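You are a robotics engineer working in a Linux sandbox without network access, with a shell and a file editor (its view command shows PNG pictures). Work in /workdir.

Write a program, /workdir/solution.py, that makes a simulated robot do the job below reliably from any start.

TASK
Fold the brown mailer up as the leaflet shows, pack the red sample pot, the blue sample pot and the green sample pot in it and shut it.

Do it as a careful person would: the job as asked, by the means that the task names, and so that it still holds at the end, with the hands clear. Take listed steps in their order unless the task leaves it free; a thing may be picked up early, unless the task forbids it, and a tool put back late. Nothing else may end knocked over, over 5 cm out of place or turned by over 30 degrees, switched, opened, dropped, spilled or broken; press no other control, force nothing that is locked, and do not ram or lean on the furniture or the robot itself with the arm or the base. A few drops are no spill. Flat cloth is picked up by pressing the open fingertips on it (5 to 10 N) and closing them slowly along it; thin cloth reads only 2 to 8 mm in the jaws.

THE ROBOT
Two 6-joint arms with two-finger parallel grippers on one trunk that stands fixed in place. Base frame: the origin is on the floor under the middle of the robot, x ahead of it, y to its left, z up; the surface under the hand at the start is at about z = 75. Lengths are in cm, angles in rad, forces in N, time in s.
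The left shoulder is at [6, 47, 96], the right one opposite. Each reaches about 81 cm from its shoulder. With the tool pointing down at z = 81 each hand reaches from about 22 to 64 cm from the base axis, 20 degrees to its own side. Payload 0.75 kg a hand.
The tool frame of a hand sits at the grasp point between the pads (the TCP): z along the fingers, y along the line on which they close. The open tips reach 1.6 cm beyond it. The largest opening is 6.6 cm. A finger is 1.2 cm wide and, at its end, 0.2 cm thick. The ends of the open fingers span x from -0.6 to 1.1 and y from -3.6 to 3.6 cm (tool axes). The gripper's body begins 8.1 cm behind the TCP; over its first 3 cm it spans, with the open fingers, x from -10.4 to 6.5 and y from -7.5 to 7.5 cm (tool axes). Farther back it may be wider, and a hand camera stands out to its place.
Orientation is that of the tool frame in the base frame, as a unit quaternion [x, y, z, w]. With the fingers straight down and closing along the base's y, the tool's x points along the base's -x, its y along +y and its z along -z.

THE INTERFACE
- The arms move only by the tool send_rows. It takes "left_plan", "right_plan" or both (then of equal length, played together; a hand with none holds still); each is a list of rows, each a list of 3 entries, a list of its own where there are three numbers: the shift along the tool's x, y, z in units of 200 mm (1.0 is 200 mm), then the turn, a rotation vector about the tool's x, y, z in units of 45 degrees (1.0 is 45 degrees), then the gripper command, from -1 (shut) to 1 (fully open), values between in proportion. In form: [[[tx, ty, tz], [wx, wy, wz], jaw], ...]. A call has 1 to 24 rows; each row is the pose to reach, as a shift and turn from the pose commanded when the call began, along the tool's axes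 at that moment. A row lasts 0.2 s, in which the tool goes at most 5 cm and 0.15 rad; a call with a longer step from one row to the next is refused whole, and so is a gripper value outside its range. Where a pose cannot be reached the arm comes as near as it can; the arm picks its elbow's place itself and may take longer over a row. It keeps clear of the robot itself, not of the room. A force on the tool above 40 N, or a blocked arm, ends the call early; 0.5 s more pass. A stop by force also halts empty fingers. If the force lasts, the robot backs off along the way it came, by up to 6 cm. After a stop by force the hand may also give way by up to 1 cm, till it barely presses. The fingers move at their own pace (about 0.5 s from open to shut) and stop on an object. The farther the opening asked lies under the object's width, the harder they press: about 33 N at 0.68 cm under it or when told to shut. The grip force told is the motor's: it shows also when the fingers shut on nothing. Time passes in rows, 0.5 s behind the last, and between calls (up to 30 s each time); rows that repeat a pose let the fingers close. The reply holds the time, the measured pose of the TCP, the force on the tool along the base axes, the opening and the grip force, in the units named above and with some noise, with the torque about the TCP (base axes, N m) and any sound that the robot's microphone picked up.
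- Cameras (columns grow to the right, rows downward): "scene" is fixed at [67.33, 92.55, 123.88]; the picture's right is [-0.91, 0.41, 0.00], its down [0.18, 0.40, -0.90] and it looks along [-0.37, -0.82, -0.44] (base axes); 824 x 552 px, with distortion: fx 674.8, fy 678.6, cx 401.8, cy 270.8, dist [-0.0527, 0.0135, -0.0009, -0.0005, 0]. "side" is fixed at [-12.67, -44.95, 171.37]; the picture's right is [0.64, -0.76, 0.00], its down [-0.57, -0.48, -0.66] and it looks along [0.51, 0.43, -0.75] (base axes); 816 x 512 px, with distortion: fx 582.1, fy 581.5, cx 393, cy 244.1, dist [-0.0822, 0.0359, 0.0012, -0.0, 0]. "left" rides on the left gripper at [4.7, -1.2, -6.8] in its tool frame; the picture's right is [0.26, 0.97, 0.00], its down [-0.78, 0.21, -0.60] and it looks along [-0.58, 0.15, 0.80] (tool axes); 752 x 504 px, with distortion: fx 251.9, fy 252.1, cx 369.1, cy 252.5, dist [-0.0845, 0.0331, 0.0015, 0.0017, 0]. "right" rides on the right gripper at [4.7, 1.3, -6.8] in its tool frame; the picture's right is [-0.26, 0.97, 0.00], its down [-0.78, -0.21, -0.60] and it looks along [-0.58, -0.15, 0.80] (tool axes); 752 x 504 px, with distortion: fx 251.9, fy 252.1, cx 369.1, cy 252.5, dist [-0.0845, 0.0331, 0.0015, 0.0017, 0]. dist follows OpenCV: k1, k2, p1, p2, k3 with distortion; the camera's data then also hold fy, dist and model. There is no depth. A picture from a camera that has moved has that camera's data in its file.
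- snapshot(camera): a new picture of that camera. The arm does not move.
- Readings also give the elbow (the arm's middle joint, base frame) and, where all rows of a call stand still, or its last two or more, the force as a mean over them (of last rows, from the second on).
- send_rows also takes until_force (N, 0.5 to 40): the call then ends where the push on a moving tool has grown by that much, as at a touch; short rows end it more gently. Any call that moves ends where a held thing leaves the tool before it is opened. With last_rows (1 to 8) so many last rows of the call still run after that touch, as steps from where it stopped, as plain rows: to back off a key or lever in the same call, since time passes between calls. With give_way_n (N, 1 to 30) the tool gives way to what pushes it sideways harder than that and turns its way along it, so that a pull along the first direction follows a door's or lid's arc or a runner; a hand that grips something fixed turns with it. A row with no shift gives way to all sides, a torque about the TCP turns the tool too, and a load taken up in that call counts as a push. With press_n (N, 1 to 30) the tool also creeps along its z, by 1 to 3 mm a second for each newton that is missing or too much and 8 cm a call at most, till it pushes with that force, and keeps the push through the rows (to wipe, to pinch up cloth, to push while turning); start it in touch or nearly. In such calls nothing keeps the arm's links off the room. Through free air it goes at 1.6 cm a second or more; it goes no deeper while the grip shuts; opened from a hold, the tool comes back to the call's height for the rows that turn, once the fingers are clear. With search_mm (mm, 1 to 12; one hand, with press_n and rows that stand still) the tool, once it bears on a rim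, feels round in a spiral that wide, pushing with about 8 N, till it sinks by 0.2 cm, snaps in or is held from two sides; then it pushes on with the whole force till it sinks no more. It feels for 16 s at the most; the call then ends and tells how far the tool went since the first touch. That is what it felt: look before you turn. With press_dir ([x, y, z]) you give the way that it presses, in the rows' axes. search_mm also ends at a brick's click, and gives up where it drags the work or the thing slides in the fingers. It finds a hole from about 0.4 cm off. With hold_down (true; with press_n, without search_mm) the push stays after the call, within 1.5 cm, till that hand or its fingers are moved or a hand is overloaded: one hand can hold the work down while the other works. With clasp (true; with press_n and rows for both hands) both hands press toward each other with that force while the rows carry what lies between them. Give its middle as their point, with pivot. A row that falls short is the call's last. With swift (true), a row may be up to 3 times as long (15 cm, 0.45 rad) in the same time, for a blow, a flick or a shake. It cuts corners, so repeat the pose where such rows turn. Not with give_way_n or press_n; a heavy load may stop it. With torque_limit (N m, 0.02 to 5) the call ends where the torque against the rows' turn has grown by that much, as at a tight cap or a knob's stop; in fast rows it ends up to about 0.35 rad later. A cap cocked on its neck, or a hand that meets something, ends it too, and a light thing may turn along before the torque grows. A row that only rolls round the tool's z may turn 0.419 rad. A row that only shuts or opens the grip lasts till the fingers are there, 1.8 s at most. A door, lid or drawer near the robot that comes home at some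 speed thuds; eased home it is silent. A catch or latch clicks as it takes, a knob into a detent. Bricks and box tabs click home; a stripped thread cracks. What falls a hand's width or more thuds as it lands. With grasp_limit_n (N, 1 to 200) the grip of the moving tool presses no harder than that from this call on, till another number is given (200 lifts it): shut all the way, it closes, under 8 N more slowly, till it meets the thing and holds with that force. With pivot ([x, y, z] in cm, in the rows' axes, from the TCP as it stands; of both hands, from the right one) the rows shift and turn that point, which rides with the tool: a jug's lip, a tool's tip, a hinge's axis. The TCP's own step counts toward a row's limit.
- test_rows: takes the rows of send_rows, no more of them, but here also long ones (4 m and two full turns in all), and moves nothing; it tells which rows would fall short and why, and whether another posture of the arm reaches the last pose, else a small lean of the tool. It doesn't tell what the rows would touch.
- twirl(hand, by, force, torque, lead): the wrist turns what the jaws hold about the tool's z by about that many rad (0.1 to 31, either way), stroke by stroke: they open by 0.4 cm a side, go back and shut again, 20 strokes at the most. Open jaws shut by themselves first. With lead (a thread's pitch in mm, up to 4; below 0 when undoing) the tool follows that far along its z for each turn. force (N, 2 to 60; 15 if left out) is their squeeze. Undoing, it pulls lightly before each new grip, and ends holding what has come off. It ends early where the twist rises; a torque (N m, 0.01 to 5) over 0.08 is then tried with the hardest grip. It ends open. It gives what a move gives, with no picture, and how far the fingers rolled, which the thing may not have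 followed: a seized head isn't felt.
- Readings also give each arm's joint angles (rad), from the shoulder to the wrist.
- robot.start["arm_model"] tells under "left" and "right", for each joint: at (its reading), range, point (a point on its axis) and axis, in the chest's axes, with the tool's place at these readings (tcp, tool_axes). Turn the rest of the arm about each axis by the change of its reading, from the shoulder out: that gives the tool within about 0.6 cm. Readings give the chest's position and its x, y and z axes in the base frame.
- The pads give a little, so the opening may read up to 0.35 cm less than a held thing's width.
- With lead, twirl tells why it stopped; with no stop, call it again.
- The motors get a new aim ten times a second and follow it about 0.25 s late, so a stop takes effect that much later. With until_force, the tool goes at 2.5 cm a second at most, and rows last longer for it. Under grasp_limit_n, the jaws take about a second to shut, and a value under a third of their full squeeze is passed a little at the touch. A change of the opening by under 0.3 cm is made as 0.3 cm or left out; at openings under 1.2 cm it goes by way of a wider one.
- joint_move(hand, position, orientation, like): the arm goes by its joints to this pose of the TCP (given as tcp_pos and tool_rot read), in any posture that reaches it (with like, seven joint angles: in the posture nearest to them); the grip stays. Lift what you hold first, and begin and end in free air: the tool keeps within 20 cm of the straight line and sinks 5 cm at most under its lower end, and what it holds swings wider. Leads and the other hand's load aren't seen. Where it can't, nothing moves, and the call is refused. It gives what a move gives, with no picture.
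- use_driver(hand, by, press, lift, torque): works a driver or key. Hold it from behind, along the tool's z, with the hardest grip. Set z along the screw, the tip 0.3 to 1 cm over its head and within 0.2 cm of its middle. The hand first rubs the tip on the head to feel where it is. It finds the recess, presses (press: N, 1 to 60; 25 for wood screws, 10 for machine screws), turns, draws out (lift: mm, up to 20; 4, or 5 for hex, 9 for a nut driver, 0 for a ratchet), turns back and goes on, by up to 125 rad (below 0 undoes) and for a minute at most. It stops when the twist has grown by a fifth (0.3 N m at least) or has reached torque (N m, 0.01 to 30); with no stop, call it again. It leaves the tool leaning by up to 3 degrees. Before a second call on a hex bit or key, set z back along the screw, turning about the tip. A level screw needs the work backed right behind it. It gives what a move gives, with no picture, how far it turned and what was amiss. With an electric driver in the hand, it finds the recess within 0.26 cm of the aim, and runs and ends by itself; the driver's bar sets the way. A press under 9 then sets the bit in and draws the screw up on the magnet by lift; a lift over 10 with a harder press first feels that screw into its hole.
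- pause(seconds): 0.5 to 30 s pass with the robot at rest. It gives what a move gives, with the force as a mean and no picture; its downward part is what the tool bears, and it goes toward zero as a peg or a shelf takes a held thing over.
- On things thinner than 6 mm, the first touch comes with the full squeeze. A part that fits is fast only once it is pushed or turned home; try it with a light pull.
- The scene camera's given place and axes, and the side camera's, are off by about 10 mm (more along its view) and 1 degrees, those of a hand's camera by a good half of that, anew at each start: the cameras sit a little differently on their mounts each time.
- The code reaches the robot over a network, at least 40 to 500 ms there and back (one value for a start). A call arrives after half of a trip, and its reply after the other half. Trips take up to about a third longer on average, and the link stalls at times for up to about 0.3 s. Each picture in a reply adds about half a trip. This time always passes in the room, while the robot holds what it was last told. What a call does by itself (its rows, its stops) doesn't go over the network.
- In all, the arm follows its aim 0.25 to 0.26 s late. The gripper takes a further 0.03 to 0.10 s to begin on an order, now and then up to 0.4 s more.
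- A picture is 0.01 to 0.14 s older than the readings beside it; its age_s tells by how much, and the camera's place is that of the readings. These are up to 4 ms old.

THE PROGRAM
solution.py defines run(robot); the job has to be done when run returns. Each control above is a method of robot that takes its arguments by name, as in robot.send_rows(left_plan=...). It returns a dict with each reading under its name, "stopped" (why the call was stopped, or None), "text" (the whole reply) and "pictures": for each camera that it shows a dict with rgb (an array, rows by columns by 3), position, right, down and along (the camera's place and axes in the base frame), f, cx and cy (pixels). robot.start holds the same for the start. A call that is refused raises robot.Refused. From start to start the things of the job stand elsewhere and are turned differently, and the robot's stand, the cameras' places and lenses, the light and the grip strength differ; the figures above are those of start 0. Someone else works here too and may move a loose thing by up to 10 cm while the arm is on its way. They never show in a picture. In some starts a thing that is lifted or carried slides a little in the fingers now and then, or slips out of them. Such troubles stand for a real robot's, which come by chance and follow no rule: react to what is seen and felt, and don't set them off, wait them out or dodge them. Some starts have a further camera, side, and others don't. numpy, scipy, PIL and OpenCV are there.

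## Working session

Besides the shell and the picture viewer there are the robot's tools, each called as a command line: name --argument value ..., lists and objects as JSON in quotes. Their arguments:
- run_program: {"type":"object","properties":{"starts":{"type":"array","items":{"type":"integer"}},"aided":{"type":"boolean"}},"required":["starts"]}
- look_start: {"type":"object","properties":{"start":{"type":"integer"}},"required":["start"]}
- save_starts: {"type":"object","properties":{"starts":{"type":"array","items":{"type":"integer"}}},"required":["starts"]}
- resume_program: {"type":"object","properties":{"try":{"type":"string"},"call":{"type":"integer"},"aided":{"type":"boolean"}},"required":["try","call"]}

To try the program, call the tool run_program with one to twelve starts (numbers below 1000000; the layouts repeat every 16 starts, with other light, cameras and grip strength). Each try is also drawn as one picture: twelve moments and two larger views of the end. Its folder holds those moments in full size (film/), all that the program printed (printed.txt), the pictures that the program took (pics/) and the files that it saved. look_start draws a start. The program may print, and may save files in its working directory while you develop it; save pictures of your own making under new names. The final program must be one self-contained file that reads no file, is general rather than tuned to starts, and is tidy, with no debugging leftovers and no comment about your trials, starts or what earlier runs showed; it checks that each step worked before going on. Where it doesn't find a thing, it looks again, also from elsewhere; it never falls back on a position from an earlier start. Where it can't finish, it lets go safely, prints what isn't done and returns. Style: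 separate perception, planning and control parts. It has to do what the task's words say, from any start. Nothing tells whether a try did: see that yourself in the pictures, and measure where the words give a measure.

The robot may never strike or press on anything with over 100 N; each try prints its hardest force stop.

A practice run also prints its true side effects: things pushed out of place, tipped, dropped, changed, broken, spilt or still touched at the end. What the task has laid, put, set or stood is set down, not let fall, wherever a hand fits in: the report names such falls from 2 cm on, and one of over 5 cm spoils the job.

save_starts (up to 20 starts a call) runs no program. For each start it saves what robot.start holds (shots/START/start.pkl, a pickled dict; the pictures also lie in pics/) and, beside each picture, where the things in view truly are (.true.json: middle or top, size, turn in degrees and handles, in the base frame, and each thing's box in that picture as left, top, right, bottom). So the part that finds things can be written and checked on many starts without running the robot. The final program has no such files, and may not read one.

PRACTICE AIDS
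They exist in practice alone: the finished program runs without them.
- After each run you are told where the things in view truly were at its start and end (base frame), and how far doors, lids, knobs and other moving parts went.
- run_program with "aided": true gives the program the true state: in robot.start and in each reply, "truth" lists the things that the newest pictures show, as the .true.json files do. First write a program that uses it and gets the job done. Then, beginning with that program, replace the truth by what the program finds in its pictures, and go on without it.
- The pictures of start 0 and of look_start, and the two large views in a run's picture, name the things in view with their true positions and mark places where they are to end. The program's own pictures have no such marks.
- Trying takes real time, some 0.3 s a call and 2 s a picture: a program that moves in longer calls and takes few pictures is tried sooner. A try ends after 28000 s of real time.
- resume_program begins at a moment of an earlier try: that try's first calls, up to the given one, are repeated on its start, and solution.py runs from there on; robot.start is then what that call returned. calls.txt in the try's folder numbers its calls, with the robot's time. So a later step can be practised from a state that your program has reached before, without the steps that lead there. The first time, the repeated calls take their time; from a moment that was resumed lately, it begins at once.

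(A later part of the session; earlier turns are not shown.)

```bash
cd /workdir && cat src/d_plan.py
```

```text
# ======================================================================================
# Planning
# ======================================================================================

# One station of a hand's path: its tip frame, its opening and the force it should give there.
Way = namedtuple("Way", "pose width push", defaults=(OPEN, np.zeros(3)))


def placed(place, ways):
    """Ways given in the mailer's frame, in the base frame."""
    return [Way(place @ way.pose, way.width, place[:3, :3] @ way.push) for way in ways]


def between(a, b, share):
    return Way(blend(a.pose, b.pose, share), a.width + share * (b.width - a.width), a.push + share * (b.push - a.push))


def subdivide(first, ways, step, turn):
    """The path from first through the ways, in steps no longer than these (cm, rad)."""
    steps = []
    for a, b in zip([first, *ways], ways):
        distance, angle = apart(a.pose, b.pose)
        count = int(max(1, np.ceil(distance / step), np.ceil(angle / turn)))
        steps += [between(a, b, (i + 1) / count) for i in range(count)]
    return steps


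def shortest_route(nodes, weights, passable):
    """The cheapest chain of passable links from the first node to the second, or None."""
    nodes = np.array(nodes)
    costs = np.linalg.norm((nodes[:, None] - nodes[None]) * weights, axis=2)
    costs += 0.1 * costs[0, 1] + 1e-6
    checked = set()
    for _ in range(600):
        lengths, before = dijkstra(costs, indices=0, return_predecessors=True)
        if np.isinf(lengths[1]):
            break
        chain = [1]
        while chain[0]:
            chain.insert(0, before[chain[0]])
        for link in zip(chain, chain[1:]):
            if link not in checked and not passable(*nodes[list(link)]):
                costs[link] = costs[link[::-1]] = np.inf
                break
            checked.add(link)
        else:
            return list(nodes[chain[1:]])
    return None


def halfway(start, goal):
    """A posture near the middle between two in which the wrist is not stretched out."""
    return max((start + (goal - start) * share for share in (0.5, 0.4, 0.6, 0.3, 0.7)),
               key=lambda q: min(abs(q[4]), BENT_WRIST))


def straight_legs(arm, start, goal):
    """A move of the joints, cut into legs on which the tool swings little from its straight line."""
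    path = np.array([apply(arm.forward(q), -TIP[:3, 3]) for q in np.linspace(start, goal, 9)])
    swing = np.linalg.norm(path - np.linspace(path[0], path[-1], 9), axis=1).max()
    if swing < 12 and path[:, 2].min() > min(path[0, 2], path[-1, 2]) - 3 and np.abs(goal - start).max() < 2.2:
        return [goal]
    middle = halfway(start, goal)
    return straight_legs(arm, start, middle) + straight_legs(arm, middle, goal)


class Room:
    """What is known to stand on the table, and how the arms keep clear of it."""
    FAR, NEAR, ENOUGH = 67.0, 67.0, 1.5

    def __init__(self, hands):
        self.hands = hands
        self.mailer, self.board, self.pots = None, None, {}

    def other(self, hand):
        return next(h for h in self.hands.values() if h is not hand)

    def fixed_gap(self, balls, fingers=True):
        """How far the spheres are from the table, the robot's platform, the pots and the things beyond them."""
        x, y, z, r = balls.T
        solid = np.ones(len(r), bool) if fingers else r > 1
        gaps = [(z - r - TABLE)[solid],
                np.hypot(np.maximum(x - PLATFORM_FRONT, 0), np.maximum(z - PLATFORM_TOP, 0)) - r - 1.5]
        for pot in self.pots.values():
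            beside = np.maximum(np.hypot(x - pot[0], y - pot[1]) - POT_RADIUS, 0)
            gaps.append(np.hypot(beside, np.maximum(z - pot[2], 0)) - r)
        edge = -25 if self.board is None else self.board[:, 1].min() - 12
        gaps.append(np.linalg.norm(np.maximum([39 - x, y - edge, z - TABLE - 28], 0), axis=0) - r)
        return min(gap.min() for gap in gaps)

    @staticmethod
    def ball_gap(balls, others):
        return (cdist(balls[:, :3], others[:, :3]) - balls[:, 3:] - others[:, 3]).min()

    def free_gap(self, hand, width):
        """A function that tells how far from everything the arm is in a posture."""
        others, card = self.other(hand).balls(), cKDTree(self.mailer.points())

        def gap(q):
            balls = hand.arm.balls(q, width)
            return min(self.fixed_gap(balls), self.ball_gap(balls, others) - 0.5,
                       (card.query(balls[:, :3])[0] - balls[:, 3]).min() - 0.4)
        return gap

    def route(self, hand, goal, width):
        """Postures that lead the arm to the goal through free air."""
        arm, gap = hand.arm, self.free_gap(hand, width)
        ends = [(arm.forward(q)[:3, 3], gap(q)) for q in (hand.q, goal)]
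        farthest = np.max([(self.FAR, self.NEAR), arm.extent(hand.q) + 1, arm.extent(goal) + 1], 0)

        def clear(q):
            tip = arm.forward(q)[:3, 3]
            needed = min(4.0, *(room - 0.3 + 0.2 * np.linalg.norm(tip - end) for end, room in ends))
            return gap(q) > needed and np.all(arm.extent(q) < farthest)

        def passable(a, b):
            count = int(np.abs(b - a) @ [55, 50, 45, 14, 22, 12] / 3) + 2
            return all(clear(a + (b - a) * share) for share in (np.arange(1, count) * 0.618) % 1)

        nodes, chance = [hand.q, goal], np.random.default_rng(0)
        if passable(hand.q, goal):
            return [goal]
        for q in (hand.q, goal):
            T = arm.forward(q)
            for rise, back in ((6, 0), (12, 0), (22, 0), (0, 7), (6, 7), (14, 10)):
                nodes += arm.postures(shifted(T, rise * UP - back * T[:3, 2]))
            for lift, bend in ((0.2, 0.1), (0.5, 0.45), (0.8, 0.7), (1.1, 0.9), (0.8, 0.3), (1.3, 0.7)):
                nodes += [np.r_[q[:3] + [0, -lift, bend], wrist[3:]] for wrist in (hand.q, goal)]
        for spread in (0.5, 1.0, 1.5):
            shares = chance.uniform(size=(60, 1))
            nodes += list(hand.q + (goal - hand.q) * shares + [0, -0.25, -0.15, 0, 0, 0]
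                          + spread * chance.normal(size=(60, 6)) * [0.3, 0.35, 0.35, 0.5, 0.5, 0.5])
            nodes[2:] = [q for q in nodes[2:] if hand.within_limits(q) > 0.05 and abs(q[4]) > BENT_WRIST and clear(q)]
            route = shortest_route(nodes, np.array([2, 2, 2, 1, 1, 0.7]), passable)
            if route:
                return route
        raise Trouble(f"no free way for the {hand.name} arm")

    def margin(self, hand, ways, q, others):
        """The least margin (cm) to obstacles and joint limits on a path begun in posture q."""
        least = np.inf
        for way in [ways[0], *subdivide(ways[0], ways[1:], 5.0, 0.3)]:
            following = hand.posture(way.pose, q)
            if following is None or np.abs(following - q).max() > 0.9:
                return -np.inf
            q, balls = following, hand.arm.balls(following, way.width)
            least = min(least, 15 * hand.within_limits(q), 7 * abs(q[4]) - 0.5, self.fixed_gap(balls, fingers=False),
                        self.FAR - np.max(balls[:, 0] + balls[:, 3]),
                        np.inf if others is None else self.ball_gap(balls, others))
        return least

    def best_posture(self, hand, ways, others=None):
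        """The posture in which to begin a path, and the path's margin."""
        options = [(q, self.margin(hand, ways, q, others)) for q in hand.arm.postures(ways[0].pose)]

        def merit(option):
            q, margin = option
            return min(margin, self.ENOUGH) - 0.02 * np.abs(q - hand.q).sum() - 0.3 * max(abs(q[3]), abs(q[5]), 2.1)
        return max(options, key=merit, default=(None, -np.inf))

    def footprint_gap(self, angles):
        """A function that tells how far the mailer, so folded, is from the other things at any place."""
        local = Mailer(np.eye(4), angles).points()[::2]
        things = [at_height(polygon_grid(self.board, 0.8), TABLE + BOARD)]
        things += [pot + [*np.multiply(cos_sin(a), POT_RADIUS), -z] for pot in self.pots.values()
                   for a in range(0, 360, 30) for z in (0, 1.5)]
        tree = cKDTree(np.vstack(things))

        def gap(place):
            x, y, z = (points := apply(place, local)).T
            high = z > TABLE + 2
            return min(tree.query(points, distance_upper_bound=6)[0].min() - 0.4, self.FAR + 4 - x.max(),
                       np.min(x[high] - PLATFORM_FRONT, initial=np.inf), x.min() - 12)
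        return gap

    def work_margin(self, place, holder, hold, worker, paths, needed):
        """The least margin of a piece of work with the mailer at this place; ends early below needed."""
        q, least = self.best_posture(holder, placed(place, hold))
        for path in paths:
            if least < needed:
                break
            others = holder.arm.balls(holder.posture(place @ hold[-1].pose, q), hold[-1].width)
            least = min(least, self.best_posture(worker, placed(place, path), others)[1])
        return least

    def choose_place(self, liked, shapes, holder, holds, worker, paths, tilt=np.eye(4)):
        """The place and the hold that leave the work enough margin, near the liked (x, y, heading).

        Places where the wrist reaches far out, where unseen things may stand, are shunned."""
        gaps = [self.footprint_gap(shape) for shape in shapes]
        wrists = np.array([apply(tilt @ way.pose, -UP * Arm.HAND) for path in paths for way in path])

        def cost(spot):
            reach = np.hypot(*apply(on_table(*spot), wrists)[:, :2].T).max()
            return 0.04 * np.linalg.norm((spot - liked) * [1, 1, 0.3]) + 0.1 * np.clip(reach + 5 - self.NEAR, 0, 7)

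        spots = [np.add(liked, (dx, dy, turn)) for dx in range(-8, 9, 2) for dy in np.arange(-6, 17, 1.5)
                 for turn in range(-28, 29, 7)]
        here = spot_of(self.mailer.place)
        ranked = sorted([(cost(here) - 0.3, here), *((cost(spot), spot) for spot in spots)], key=lambda pair: pair[0])
        best = (-np.inf, None, None)
        for spot_cost, spot in ranked:
            needed, place = max(best[0] + spot_cost, 0.3), on_table(*spot) @ tilt
            if needed >= self.ENOUGH:
                break
            free = min(self.ENOUGH, *(gap(place) for gap in gaps))
            for hold in holds if free > max(needed, 0.8) else []:
                margin = min(free, self.work_margin(place, holder, hold, worker, paths, needed))
                if margin > needed:
                    best, needed = (margin - spot_cost, place, hold), margin
        if best[1] is None:
            raise Trouble("no room to work on the mailer")
        return best[1:]

    def slide_route(self, goal):
        """Places through which the mailer slides to the goal without meeting the other things.

        It goes tipped as it is at that end of the way at which it is tipped more."""
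        gap, tipped = self.footprint_gap(self.mailer.angles), min(self.mailer.place, goal, key=lambda T: T[2, 2])
        tilt = inverse(on_table(*spot_of(tipped))) @ tipped
        ends = np.array([spot_of(place) for place in (self.mailer.place, goal)])
        weights, rooms = np.array([1, 1, 0.35]), [gap(on_table(*end) @ tilt) for end in ends]

        def clear(spot):
            away = np.linalg.norm((ends - spot) * weights, axis=1)
            return gap(on_table(*spot) @ tilt) > min(2.0, *(rooms + 0.2 * away - 0.4))

        def passable(a, b):
            return all(map(clear, np.linspace(a, b, int(np.linalg.norm((b - a) * weights)) + 2)))

        chance = np.random.default_rng(0)
        nodes = ends[0] + (ends[1] - ends[0]) * chance.uniform(size=(150, 1)) + chance.normal(size=(150, 3)) * [4, 4, 12]
        route = shortest_route([*ends, *filter(clear, nodes)], weights, passable)
        if route is None:
            raise Trouble("no way to slide the mailer")
        return [on_table(*spot) @ tilt for spot in (ends[0], *route)]

    def blinds(self, hand, balls):
        """The spheres that may stand before a hand's camera."""
        return np.vstack([balls[:FINGER_BALLS], self.other(hand).balls()])

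    def viewpoints(self, hand, points, azimuths, leans, distances, count):
        """Free postures from which the hand's camera sees the most of these points."""
        gap, chance, found = self.free_gap(hand, OPEN), np.random.default_rng(0), []
        for _ in range(100 * count):
            sight = leaning(chance.uniform(*sorted(azimuths)), chance.uniform(*leans), chance.uniform(-180, 180))
            R = sight @ rot_y(np.radians(14))
            T = pose(R, points.mean(0) - sight[:, 2] * chance.uniform(*distances) - R @ hand.mount[:3, 3])
            for q in hand.arm.postures(T):
                if (hand.within_limits(q) > 0.08 and abs(q[4]) > BENT_WRIST and hand.arm.extent(q)[1] < self.NEAR
                        and gap(q) > 3.5):
                    x, y, z = apply(inverse(T @ hand.mount), points).T
                    hidden = out_of_sight((T @ hand.mount)[:3, 3], points, self.blinds(hand, hand.arm.balls(q, OPEN)))
                    found.append((np.mean((np.abs(x) < 1.35 * z) & (np.abs(y) < 0.95 * z) & ~hidden), q))
            if len(found) >= 3 * count:
                break
        return [q for _, q in sorted(found, key=lambda pair: -pair[0])[:max(count, len(found) // 3)]]


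def telling_postures(hand, options, target, count):
    """The postures whose pictures of the target tell most about the joints' offsets."""
    def information(q):
        _, points, axes = hand.arm.chain(q)
        J = np.c_[np.cross(axes, target - points), axes].T
        J = np.c_[J, np.eye(6)[:, [0, 1, 5]]] / sigmas_of(0.1, 0.4)[:, None]
        return J.T @ J
    known, chosen = np.diag(np.r_[np.full(6, 400.0), 1e-2, 1e-2, 1.0]), [hand.q]
    for _ in range(count):
        options = [q for q in options if np.abs(q - chosen[-1]).max() > 0.4] or options
        chosen.append(max(options, key=lambda q: np.linalg.slogdet(known + information(q))[1]
                          - 0.05 * np.abs(q - chosen[-1]).sum()))
        known = known + information(chosen[-1])
    return chosen[1:]


# ---- paths, in the mailer's frame

TIPPED = 13


def card_gap(ways, angles):
    """How far the gripper, but for its fingertips, keeps from the mailer's raised panels."""
    card = Mailer(np.eye(4), angles).points()
    tree = cKDTree(np.vstack([card[card[:, 2] > 1], -100 * UP]))
    balls = np.vstack([gripper_balls(way.pose, way.width) for way in ways])
    return (tree.query(balls[:, :3])[0] - balls[:, 3])[balls[:, 3] > 0.6].min() - CARD / 2


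def drag_presses(arm, place):
    """Where two fingertips can turn the blank: on a side strip, whose narrow panels rub the table close to them.

    They stand across the arm, so that its softest joint lets both bear alike."""
    spots = [np.array([u, v, CARD]) for u in (0, -1.8) for v in (-15.9, 15.9)]
    rays = [apply(inverse(place), arm.shoulder) - spot for spot in spots]
    return [pose(leaning(np.degrees(np.arctan2(-ray[1], -ray[0])), 0), spot) for spot, ray in zip(spots, rays)]


def dragging(path, press):
    """The steps of fingertips that slide the blank along a path of tip poses (base frame).

    The blank only turns while it slides, so a turn on the spot is made with strokes to and fro."""
    poses = []
    for a, b in zip(path, path[1:]):
        distance, angle = apart(a, b)
        strokes = int(np.ceil(max(0, 35 * angle - distance - 1) / 5))
        count = int(max(distance / 0.7, 10 * strokes, angle / 0.04)) + 1
        for share in np.arange(1, count + 1) / count:
            T = blend(a, b, share)
            poses.append(shifted(T, T[:3, 0] * 1.25 * (1 - np.cos(2 * np.pi * strokes * share))))
    return [Way(T, OPEN, -press * UP) for T in poses]


def strip_holds():
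    """Ways for the right hand to pin the flat right strip down under its open fingertips."""
    return [[Way(pose(leaning(90, lean), [0, -v, z])) for z in (5, CARD)] for v, lean in ((17.5, 15), (19.5, 22), (20.5, 32))]


def edge_lift(edge, inward, length, angle):
    """The outer finger's pad against a flat flap's edge, once friction has lifted the flap by this angle."""
    R = leaning(np.degrees(np.arctan2(inward[1], inward[0])), 10, -90)
    c, s = cos_sin(angle)
    outward, onward = UP * s - inward * c, UP * c + inward * s
    pad = edge + inward * length + outward * (length - np.interp(angle, [60, 90], [0, 0.5]))
    push = onward * np.interp(angle, [0, 35], [0, 1.5]) - outward * np.interp(angle, [10, 60], [2.5, 1.0])
    return Way(pose(R, pad + R[:, 1] * np.sign(R[2, 1]) * OPEN / 2), OPEN, push)


def ear_lift(end, angle):
    return edge_lift(np.array([8.3 * end, HALF_WIDTH + EAR, 0]), np.array([0, -1.0, 0]), EAR, angle)


def ear_grasp(end, wall, ear, out=0.0, width=0.0):
    """The fingers round the left ear of a wall, with the wall and the ear at these angles."""
    (c, s), (ce, se), (cs, ss) = cos_sin(wall), cos_sin(ear), cos_sin(30)
    up_wall, off_wall = np.array([end * c, 0, s]), np.array([-end * s, 0, c])
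    along_ear = ce * np.array([0, 1.0, 0]) + se * off_wall
    z, x = -cs * along_ear - ss * up_wall, ss * along_ear - cs * up_wall
    tip = np.array([HALF_DEPTH * end, HALF_WIDTH, CARD / 2]) + 2.3 * up_wall + (1.9 + out) * along_ear
    return Way(pose(np.c_[x, np.cross(z, x), z], tip), width)


def wall_swing(end, ear):
    """Swings a wall by its ear far over the base, so that it springs back to upright."""
    stations = ((0, ear), (15, 54), (30, 50), (45, 43), (60, 32), (75, 18), (90, 0), (105, -15), (120, -25),
                (135, -32), (150, -36), (165, -38), (175, -39))
    return [ear_grasp(end, *station) for station in stations]


def tipping(side, angles):
    """The motion that raises one side of the mailer, and the creases that the table bends on the other.

    Ears that still stick out keep the outer wall under them flat."""
    if angles[part_name(-side, "outer")] > 45:
        return turn_about(np.array([0, -side * STRIP_HINGE, 0]), [side, 0, 0], TIPPED), {}
    return turn_about(np.array([0, -side * (STRIP_HINGE + WALL), 0]), [side, 0, 0], TIPPED), strip_shape(-side, 0, TIPPED)


def approach(way, distance):
    """A way and the one before it, from which the fingers come straight on."""
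    return [way._replace(pose=shifted(way.pose, -distance * way.pose[:3, 2]), push=np.zeros(3)), way]


def wall_hold(side, v, lean, roll):
    """The hand on this side takes the front wall between its fingers."""
    return approach(Way(pose(leaning(-90 * side, lean, roll), [-HALF_DEPTH, v, 3.5]), 3.5), 5.5)


def balanced_holds(side, tilt):
    """Holds near the line about which the mailer balances, taken before it is tipped."""
    holds = [wall_hold(side, 0.8, 40, 180), wall_hold(side, 0.8, 35, 0)]
    return [placed(inverse(tilt), hold) + hold[-1:] for hold in holds]


def aside_holds(side):
    """Holds that leave the other side of the mailer free."""
    return [wall_hold(side, v * side, lean, 180) for v, lean in ((3, 35), (3, 42), (4, 24), (5.3, 10))]


def ear_push(end, side, angle, lean):
    """One fingertip pushes an ear in, while the other keeps behind the ear's wall."""
    outward, inward, (c, s) = np.array([0, side, 0.0]), np.array([-end, 0, 0.0]), cos_sin(angle)
    radius = 3.2
    offset = radius * s + np.interp(angle, [70, 110], [-0.35, 0.2])
    width = max(1.4, offset + np.interp(angle, [100, 135], [1.0, 0.3]))
    tip = np.array([HALF_DEPTH * end, HALF_WIDTH * side, 2.7]) + outward * radius * c + inward * (offset - width / 2)
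    push = crease_moment(max(angle, 0), 5.6) / radius * (inward * max(c, 0) - outward * s)
    return Way(pose(leaning(-90 * side, lean), tip), width, push)


def ear_fold(end, side, lean=63):
    """Pushes an ear in and pinches it against its wall, so that it springs back to square."""
    ways = [ear_push(end, side, angle, lean) for angle in range(-40, 141, 15)]
    return [*approach(ways[0], 5), *ways[1:], ways[-1]._replace(width=1.5, push=np.zeros(3))]


def strip_shape(side, outer, inner):
    """The creases of a side strip whose outer and inner walls have turned by these angles from flat."""
    top = min(0.8 * (inner - outer), 90)
    return {part_name(side, "outer"): outer, part_name(side, "top"): top, part_name(side, "inner"): inner - outer - top}


def on_inner_wall(side, outer, inner, u, radius):
    """A point on the face of the inner wall that lay on the table, and the way in which it is pushed."""
    frame = Mailer(np.eye(4), strip_shape(side, outer, inner)).frames[part_name(side, "inner")]
    return apply(frame, [u, side * (STRIP_HINGE + WALL + STRIP_TOP + radius), -CARD / 2]), frame[:3, 2]


def strip_raise(side, lean=70):
    """Shut fingers go under a side strip and bend it up over the base."""
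    ways = []
    for outer, inner in ((-6, -6), (8, 10), (20, 27), (35, 48), (50, 70), (65, 92), (78, 112), (90, 132), (92, 155)):
        point, onward = on_inner_wall(side, outer, inner, -1.5, 4.2)
        tip = point - onward * np.interp(inner, [0, 60], [1.8, 0.3])
        ways.append(Way(pose(leaning(-90 * side, lean), tip), 0.0, onward * crease_moment(max(outer, 0), 12) / 10.5))
    return [ways[0]._replace(pose=shifted(ways[0].pose, [0, 4.5 * side, 0.5])), *ways]


def roll_push(side, outer, inner):
    """One fingertip pushes the inner wall over, while the other keeps outside the outer wall."""
    point, onward = on_inner_wall(side, outer, inner, 0.3, 4.0)
    point = point - onward * np.interp(inner, [80, 120, 180], [0.8, 0.2, 0])
    width = max(1.4 if inner < 200 else 0, STRIP_HINGE - point[1] * side + np.interp(inner, [180, 215], [0.9, 0.25]))
    push = onward * np.interp(inner, [80, 130, 180, 200], [0, 1.8, 3, 3.5]) if inner <= 200 else -3.5 * UP
    return Way(pose(leaning(0, 30), point + [0, side * width / 2, 0]), width, push)


def strip_roll(side):
    """Rolls a raised side strip over the ears and pinches it till its tabs lock."""
    stations = ((45, 60), (60, 85), (75, 110), (85, 135), (90, 160), (90, 180), (90, 200), (90, 215), (90, 230),
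                (90, 245), (90, 260), (90, 270))
    ways = [roll_push(side, *station) for station in stations]
    return [ways[0]._replace(pose=shifted(ways[0].pose, [-1, 2 * side, 4])), *ways]
```

```bash
cd /workdir && cat src/e_move.py; cat dev/harness.py dev/dv.py dev/ed.py dev/show.sh dev/pics.sh dev/build.py
```

```text
# ======================================================================================
# Control
# ======================================================================================

class Refusal(Trouble):
    """The robot did not take an order."""


class Link:
    """The robot, with its newest readings."""

    def __init__(self, robot):
        self.robot, self.reply = robot, robot.start

    def call(self, control, **arguments):
        try:
            self.reply = getattr(self.robot, control)(**arguments)
        except self.robot.Refused as refusal:
            raise Refusal(f"{control} was refused: {refusal}") from refusal
        return self.reply

    def wait(self, seconds):
        self.call("pause", seconds=seconds)

    def view(self, camera):
        return View(self.robot.snapshot(camera=camera)["pictures"][camera])


class Hand:
    """Leads one soft arm along true tip poses, making up for its joints' offsets, sag, friction and give."""
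    STIFFNESS = np.array([43, 265, 227, 10, 37, 10.4]) * 100
    PLAY = np.array([2.5, 16, 6.5, 2.5, 3, 2.5]) * 1e-3
    SAG = np.array([0, -0.021, -0.007, 0, 0, 0])

    def __init__(self, link, name):
        self.link, self.name, self.arm = link, name, Arm(link.reply, name)
        self.offsets, self.bias, self.drift = np.zeros(6), np.zeros(6), np.zeros(6)
        self.mount = inverse(self.tip()) @ View(link.reply["pictures"][name]).camera
        self.way = Way(self.tip(), self.width())
        self.restart()

    def read(self, key):
        return self.link.reply[f"{self.name}_{key}"]

    def readings(self):
        return np.array(self.read("joint angles"))[JOINTS]

    def joints(self):
        return self.readings() + self.offsets

    def tip(self):
        return self.arm.forward(self.joints())

    def width(self):
        return self.read("grip_width")

    def balls(self):
        return self.arm.balls(self.joints(), self.width())

    def within_limits(self, q):
        return self.arm.room(q - self.offsets)

    def posture(self, T, near):
        options = [q for q in self.arm.postures(T) if self.within_limits(q) > 0.02]
        return min(options, key=lambda q: np.abs(q - near).sum(), default=None)

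    def restart(self):
        """Takes the measured pose as the commanded one, as the robot does after a stop."""
        self.q = self.loaded = self.joints()
        self.motors, self.way = self.readings(), Way(self.tip(), self.way.width)

    def calibrate(self, offsets):
        change, self.offsets = offsets - self.offsets, offsets
        self.q, self.loaded = self.q + change, self.loaded + change
        self.way = self.way._replace(pose=self.arm.forward(self.q))

    def aim(self, way):
        """Advances to a way; gives the motor angles that bring the tip there with its push."""
        q = self.posture(way.pose, self.q)
        if q is None or np.abs(q - self.q).max() > 0.7:
            raise Trouble(f"the {self.name} arm cannot follow its path")
        T, points, axes = self.arm.chain(q)
        loaded = q + np.cross(axes, T[:3, 3] - points) @ way.push / self.STIFFNESS
        self.drift = np.clip(self.drift + (loaded - self.loaded) / 0.002, -1, 1)
        self.q, self.loaded, self.way = q, loaded, way
        return loaded - self.offsets + self.bias + self.PLAY * self.drift

    def tool(self, motors):
        return self.arm.forward(motors) @ inverse(TIP)

    def targets(self, ways):
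        """Advances along the ways; gives the motor angles and the opening for each."""
        state = (self.q, self.loaded, self.way, self.drift)
        try:
            return [(self.aim(way), way.width) for way in ways]
        except Trouble:
            self.q, self.loaded, self.way, self.drift = state
            raise

    def row(self, motors, width):
        step = inverse(self.tool(self.motors)) @ self.tool(motors)
        return [(step[:3, 3] / 20).tolist(), (rot_log(step[:3, :3]) / (np.pi / 4)).tolist(),
                float(np.clip(2 * width / OPEN - 1, -1, 1))]

    def follow(self, ways, step=1.5, turn=0.09, rest=1):
        play({self: subdivide(self.way, ways, step, turn)}, rest)

    def change(self, rest=1, **changes):
        self.follow([self.way._replace(**changes)], rest=rest)

    def shift(self, shift, step=1.5, **changes):
        self.follow([self.way._replace(pose=shifted(self.way.pose, shift), **changes)], step)

    def jump(self, q, splits=2):
        """Goes to a posture by the joints."""
        drift = np.sign(q - self.q)
        motors = np.clip(q - self.offsets + self.SAG + self.PLAY * drift, *(self.arm.limits + [0.02, -0.02]).T)
        T = self.tool(motors)
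        try:
            reply = self.link.call("joint_move", hand=self.name, position=T[:3, 3].tolist(),
                                   orientation=Rotation.from_matrix(T[:3, :3]).as_quat().tolist(),
                                   like=np.insert(motors, 2, 0.0).tolist())
        except Refusal:
            if not splits:
                raise
            self.jump(halfway(self.q, q), splits - 1)
            return self.jump(q, splits - 1)
        self.q, self.loaded, self.motors, self.way = q, q, motors, Way(self.arm.forward(q), self.way.width)
        self.bias, self.drift = self.SAG.copy(), drift
        if reply["stopped"] or np.abs(self.joints() - q).max() > 0.15:
            self.restart()
            raise Trouble(f"the {self.name} arm did not get to its posture")

    def error(self):
        return self.way.pose[:3, 3] - self.tip()[:3, 3]

    def trim(self):
        """Learns, in free air, how far the joints rest from their aims."""
        self.bias = self.bias + self.q - self.joints()

    def settle(self, tolerance=0.12):
        """Brings the tip onto its aim, in free air."""
        for _ in range(3):
            if np.linalg.norm(self.error()) < tolerance:
                break
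            miss = self.q - self.joints()
            self.drift = np.where(np.abs(miss) > 0.002, 0.8 * np.sign(miss), self.drift)
            self.trim()
            self.change(rest=2)

    def felt(self):
        """The force that the tip gives, from how far the joints are held off their motors."""
        T, points, axes = self.arm.chain(self.joints())
        torques = self.STIFFNESS * (self.motors - self.readings() - self.PLAY * self.drift - self.bias)
        trust = 1 / (0.7 * self.STIFFNESS * self.PLAY + 4)
        return np.linalg.lstsq(np.cross(axes, T[:3, 3] - points) * trust[:, None], torques * trust, rcond=None)[0]

    def touch_down(self, drop, force):
        """Sinks by about drop till the tips meet something, then presses with this force."""
        self.trim()
        self.shift(-UP * (drop + 0.3), step=0.3)
        for _ in range(4):
            if self.error()[2] < -0.25:
                return self.shift(-UP * self.error()[2], push=-UP * force)
            self.shift(-UP * 0.35)
        raise Trouble(f"the {self.name} hand found nothing to press on")

    def grip(self):
        """Shuts the fingers; gives the thickness between them."""
        self.change(width=0.0, rest=4)
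        return self.width()


def play(paths, rest=1):
    """Leads one hand or both through equally many ways, about one a row."""
    targets = {hand: hand.targets(ways + ways[-1:] * rest) for hand, ways in paths.items()}
    rows, last = [], {hand: hand.motors for hand in paths}
    for station in zip(*targets.values()):
        station = dict(zip(paths, station))
        steps = [apart(hand.tool(last[hand]), hand.tool(station[hand][0])) for hand in paths]
        count = int(np.max(np.divide(steps, (4.5, 0.135)))) + 1
        rows += [{hand: (last[hand] + (motors - last[hand]) * (i + 1) / count, width)
                  for hand, (motors, width) in station.items()} for i in range(count)]
        last = {hand: motors for hand, (motors, _) in station.items()}
    for i in range(0, len(rows), 24):
        call = rows[i:i + 24]
        reply = next(iter(paths)).link.call(
            "send_rows", **{f"{hand.name}_plan": [hand.row(*row[hand]) for row in call] for hand in paths})
        for hand, (motors, _) in call[-1].items():
            hand.motors = motors
        if reply["stopped"] or "now the measured one" in reply["text"] or "out of reach" in reply["text"]:
            for hand, (_, width) in call[-1].items():
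                hand.way = hand.way._replace(width=width)
                hand.restart()
            raise Trouble(f"a move was stopped: {reply['stopped'] or 'out of reach'}")
"""runs stages of the job with logging; saves a state after each for resuming"""
import sys,traceback
sys.path.insert(0,'/workdir/dev')
from dv import *
import job
TRUE={'front':'front wall','back':'back wall','lid':'lid','tuck':'tuck flap'}
for w in HANDS: TRUE.update({w+' back ear':w+' back ear',w+' front ear':w+' front ear',w+' wing':w+' lid wing',w+' outer':w+' outer wall',w+' top':w+' wall top',w+' inner':w+' inner wall'})
def short(k): return ''.join(x[0] for x in k.split()) if ' ' in k else k
def angs(A): return ' '.join(f'{short(k)}={v:.0f}' for k,v in A.items() if abs(v)>1.4)
class Spy:
    def __init__(s,robot): s.r=robot; s.start=robot.start; s.Refused=robot.Refused; s.n=0; s.truth={}; s.t=0
    def __getattr__(s,name):
        def f(**kw):
            r=getattr(s.r,name)(**kw); s.n+=1; s.t=r.get('time_s',s.t)
            for t in r.get('truth') or []: s.truth[t['name'].replace('brown mailer ','')]=t
            if name!='snapshot':
                extra=[l for l in r['text'].split('\n') if l and not l.startswith(('left_','right_','chest','time_s','left joints','right joints','stopped','stops so far'))]
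                if extra or r['stopped']: print(f'  [{s.n}] {name}',r['stopped'],[e[:150] for e in extra])
            return r
        return f
G=dict(pic=0,verbose=False)
def tru():
    s=G['spy']; t=s.truth.get('brown mailer')
    if not t: return ''
    return f"TRUE {t['centre'][:2]} {t['yaw']+90} tilt{t['tilt']} "+angs({k:s.truth[v]['now'] for k,v in TRUE.items() if v in s.truth and 'now' in s.truth[v]})
def save(v,m,cam=None,tag=''):
    G['pic']+=1; cv2.imwrite(f"o{G['pic']:03d}.jpg",cv2.putText(draw(v,m,cam),f"{G['pic']} {tag}",(5,20),0,0.7,(255,255,0),2)[...,::-1])
def say(hand,tag=''):
    j=G['job']; M=j.mailer.place; R=M[:3,:3].T
    print(f"  [{G['spy'].n}] {tag} {hand.name[0]} tip",apply(inverse(M),hand.tip()[:3,3]).round(1),'err',(R@hand.error()).round(1),'felt',(R@hand.felt()).round(0),'w',hand.width())
def snap(*cams):
    j=G['job']
    for c in cams:
        v=j.view(j.hands[c]) if c in HANDS else j.link.view(c); save(v,j.mailer,tag=c)
    print('  ',tru())
def wrap(owner,name,after):
    f=getattr(owner,name)
    def g(*a,**k):
        r=f(*a,**k); after(r,*a,**k); return r
    setattr(owner,name,g)
def after_fit(f,views,guess,*a,**k):
    if k.get('camera_slack') is LOOSE_CAMERA:
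        if f.match<=0.96 or f.edges<=110: print(f'  poor shot {f.match:.2f} {f.edges}'); save(views[0],f.mailer,f.cameras[0],'shot')
        return
    for v,c in zip(views,f.cameras): save(v,f.mailer,c)
    pickle.dump((views,guess,a,k),open(f"fit{G['pic']:03d}.pkl",'wb')) if G.get('keep') else None
    print(f"  [{G['spy'].n}] fit#{G['pic']} m={f.match:.2f} e={f.edges}",xyh(f.mailer.place).round(1),angs(f.mailer.angles),'|',tru())
def instrument():
    wrap(job,'fit_mailer',after_fit)
    wrap(job,'fit_offsets',lambda r,*a: print('  offsets',*[np.degrees(o).round(1) for o in r[0].values()],xyh(r[1]),'misfit %.1f'%r[2].max(),'|',tru()))
    wrap(job.Room,'choose_place',lambda r,*a: print('  place',xyh(r[0])))
    wrap(job.Hand,'follow',lambda r,h,*a,**k: say(h,sys._getframe(2).f_code.co_name[:9]) if G['verbose'] else None)
    wrap(job.Hand,'grip',lambda r,h: say(h,'grip'))
def go(robot,stages,state=None,verbose=False,keep=False):
    sys.stdout=open('log.txt','w',buffering=1); spy=G['spy']=Spy(robot); G['verbose']=verbose; G['keep']=keep; instrument()
    if state:
        j,spy.n,spy.truth=pickle.load(open(state,'rb')); j.link.robot=spy; j.link.reply=robot.start
    else: j=Job(spy)
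    G['job']=j
    for i,st in enumerate(stages):
        t0=time.process_time()
        try: exec(st,dict(globals(),j=j,L=j.left,R=j.right)) if isinstance(st,str) else st(j)
        except Exception as e:
            tb=traceback.extract_tb(e.__traceback__); print('FAILED',st,repr(e),[f'{t.name}:{t.lineno}' for t in tb[2:]])
            j.link.robot=None; pickle.dump((j,spy.n,spy.truth),open('fail.pkl','wb')); j.link.robot=spy
            try: snap('scene')
            except Exception: pass
            return
        j.link.wait(0.5); j.link.robot=None; rep=j.link.reply; pickle.dump((j,spy.n,spy.truth),open(f's{spy.n}.pkl','wb')); j.link.robot=spy
        print(f'== {st if isinstance(st,str) else st.__name__} done: call {spy.n} t={spy.t:.0f} cpu={time.process_time()-t0:.0f}')
def tilt(T): return np.degrees(np.arcsin([T[2,0],T[2,1]])).round(1)
def hs(h): print('   hand rot err',np.degrees(G['job'].mailer.place[:3,:3].T@difference(h.way.pose,h.tip())[3:]).round(1),'fit tilt',tilt(G['job'].mailer.place),'z %.1f'%G['job'].mailer.place[2,3],'w',h.width(),h.read('grip_force'))
wrap(job.Link,'view',lambda r,l,c: print('   scene:',tru()) if c=='scene' and sys._getframe(2).f_code.co_name=='swing_wall' else None)
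"""development helpers"""
import sys,pickle,json,glob,time,os
sys.path.insert(0,'/workdir/dev')
from job import *
np.set_printoptions(precision=2,suppress=True,linewidth=170)
def start(i): return pickle.load(open(f'/workdir/shots/{i}/start.pkl','rb'))
def truth(i):
    T={}
    for f in glob.glob(f'/workdir/shots/{i}/pics/*.true.json'):
        for t in json.load(open(f))['things']: T[t['name']]=t
    return T
def true_place(t): return on_table(*t['centre'][:2],t['yaw']+90)
def xyh(M): return np.array([M[0,3],M[1,3],heading_of(M)])
def montage(ims,cols,width,path='/workdir/tmp/m.png'):
    ims=[cv2.resize(np.clip(i,0,255).astype(np.uint8),(width,int(width*ims[0].shape[0]/ims[0].shape[1])),interpolation=cv2.INTER_AREA) for i in ims]
    while len(ims)%cols: ims.append(ims[0]*0)
    cv2.imwrite(path,np.vstack([np.hstack(ims[i:i+cols]) for i in range(0,len(ims),cols)])[...,::-1])
def draw(v,m,cam=None,wire=True):
    cam=v.camera if cam is None else cam
    im=np.ascontiguousarray(np.clip(v.rgb*min(2.5,150/v.white),0,255).astype(np.uint8))
    if wire:
        for n,p in PANELS.items():
            c=in_front(apply(inverse(cam)@m.frames[n],at_height(p.corners,0)))
            if len(c)>2: cv2.polylines(im,[np.round(v.project(c,np.eye(4))*8).astype(np.int32)],True,(0,200,255),1,cv2.LINE_AA,3)
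    _,W,p,n=outline(v,m,cam); e,ok=card_edges(v,p,n,3)
    for q,o in zip(p,ok): cv2.circle(im,tuple((q*8).astype(int)),9,(0,255,0) if o else (255,0,0),-1,cv2.LINE_AA,3)
    return im
def near(ways,angles,lim=0.8,rmin=0.0):
    """closest panel per gripper part"""
    m=Mailer(np.eye(4),angles); trees={n:cKDTree(m.points([n])) for n in PANELS}; out=[]
    for i,w in enumerate(ways):
        b=gripper_balls(w.pose,w.width); k=np.arange(len(b)); parts={'f+':(GRIPPER[:,4]>0)&(b[:,3]>rmin),'f-':(GRIPPER[:,4]<0)&(b[:,3]>rmin),'rail':(k>=FINGER_BALLS)&(k<FINGER_BALLS+14),'cam':(k>=FINGER_BALLS+14)&(k<FINGER_BALLS+18),'dum':(k>=FINGER_BALLS+18)&(k<FINGER_BALLS+23),'wr':k>=FINGER_BALLS+23}
        s=[f'{p}/{n}:{g:.1f}' for p,sel in parts.items() for n,t in trees.items() if (g:=(t.query(b[sel,:3])[0]-b[sel,3]).min()-0.15)<lim]
        if s: print(i,*s)
def why(room,hand,ways,others=None):
    """components of a path's margin, for each posture"""
    for q in hand.arm.postures(ways[0].pose):
        c=np.full(5,99.); q0=q; msg=''
        for i,way in enumerate([ways[0],*subdivide(ways[0],ways[1:],5.0,0.3)]):
            f=hand.posture(way.pose,q)
            if f is None or np.abs(f-q).max()>0.9: msg=f'breaks at {i}: {q} -> {hand.arm.postures(way.pose)}'; break
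            q=f; b=hand.arm.balls(q,way.width)
            c=np.minimum(c,[15*hand.within_limits(q),7*abs(q[4])-0.5,room.fixed_gap(b,False),room.FAR-(b[:,0]+b[:,3]).max(),99 if others is None else room.ball_gap(b,others)])
        print('  ',hand.name,q0.round(1),'lim/sing/fixed/far/other',c.round(1),msg[:150])
"""tiny edit helpers for the src files"""
import glob
def find(t):
    c=[(p,open(p).read()) for p in sorted(glob.glob('/workdir/src/*.py'))]; c=[(p,s) for p,s in c if t in s]
    assert len(c)==1 and c[0][1].count(t)==1,(t,[(p,s.count(t)) for p,s in c]); return c[0]
def rep(a,b):
    p,s=find(a); open(p,'w').write(s.replace(a,b))
def span(s,head):
    i=s.index(head); i=s.rfind('\n',0,i)+1; ind=len(s[i:])-len(s[i:].lstrip(' ')); j=s.index('\n',i)+1; end=j
    while j<len(s):
        k=s.find('\n',j); k=len(s) if k<0 else k+1; l=s[j:k]
        if l.strip():
            if len(l)-len(l.lstrip(' '))<=ind: break
            end=k
        j=k
    return i,end
def fn(head,new):
    """replaces the def that starts with head"""
    p,s=find(head); i,j=span(s,head); open(p,'w').write(s[:i]+new.strip('\n')+'\n'+s[j:])
def drop(head):
    p,s=find(head); i,j=span(s,head); open(p,'w').write(s[:i]+s[j:].lstrip('\n'))
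def after(head,new):
    p,s=find(head); i,j=span(s,head); gap='\n' if new.strip('\n').startswith(' ') else '\n\n'; open(p,'w').write(s[:j]+gap+new.strip('\n')+'\n'+s[j:])
def show(*heads):
    for head in heads: p,s=find(head); i,j=span(s,head); print(s[i:j])
#!/bin/bash
# show.sh: logs of the newest run; pictures: pics.sh
cd /workdir; N=$(ls runs | sort | tail -1 | cut -d_ -f1); for R in runs/${N}_*; do echo "#### $R"; if [ -n "$1" ]; then grep -E "$1" $R/log.txt; else cat $R/log.txt; fi | tail -${2:-200} | cut -c1-260; grep -A12 Traceback $R/printed.txt; done
#!/bin/bash
# pics.sh n cols width [start]: last n overlays of each start of the newest run
cd /workdir; N=$(ls runs | sort | tail -1 | cut -d_ -f1); python3 dev/mont.py tmp/m.png ${2:-3} ${3:-520} $(for R in runs/${N}_start${4:-*}; do ls $R/o*.jpg | tail -${1:-3}; done)
import glob,sys
s='\n\n'.join(open(f).read() for f in sorted(glob.glob('/workdir/src/*.py')))
open('/workdir/dev/job.py','w').write(s)
if len(sys.argv)>1: open('/workdir/solution.py','w').write(s)
```

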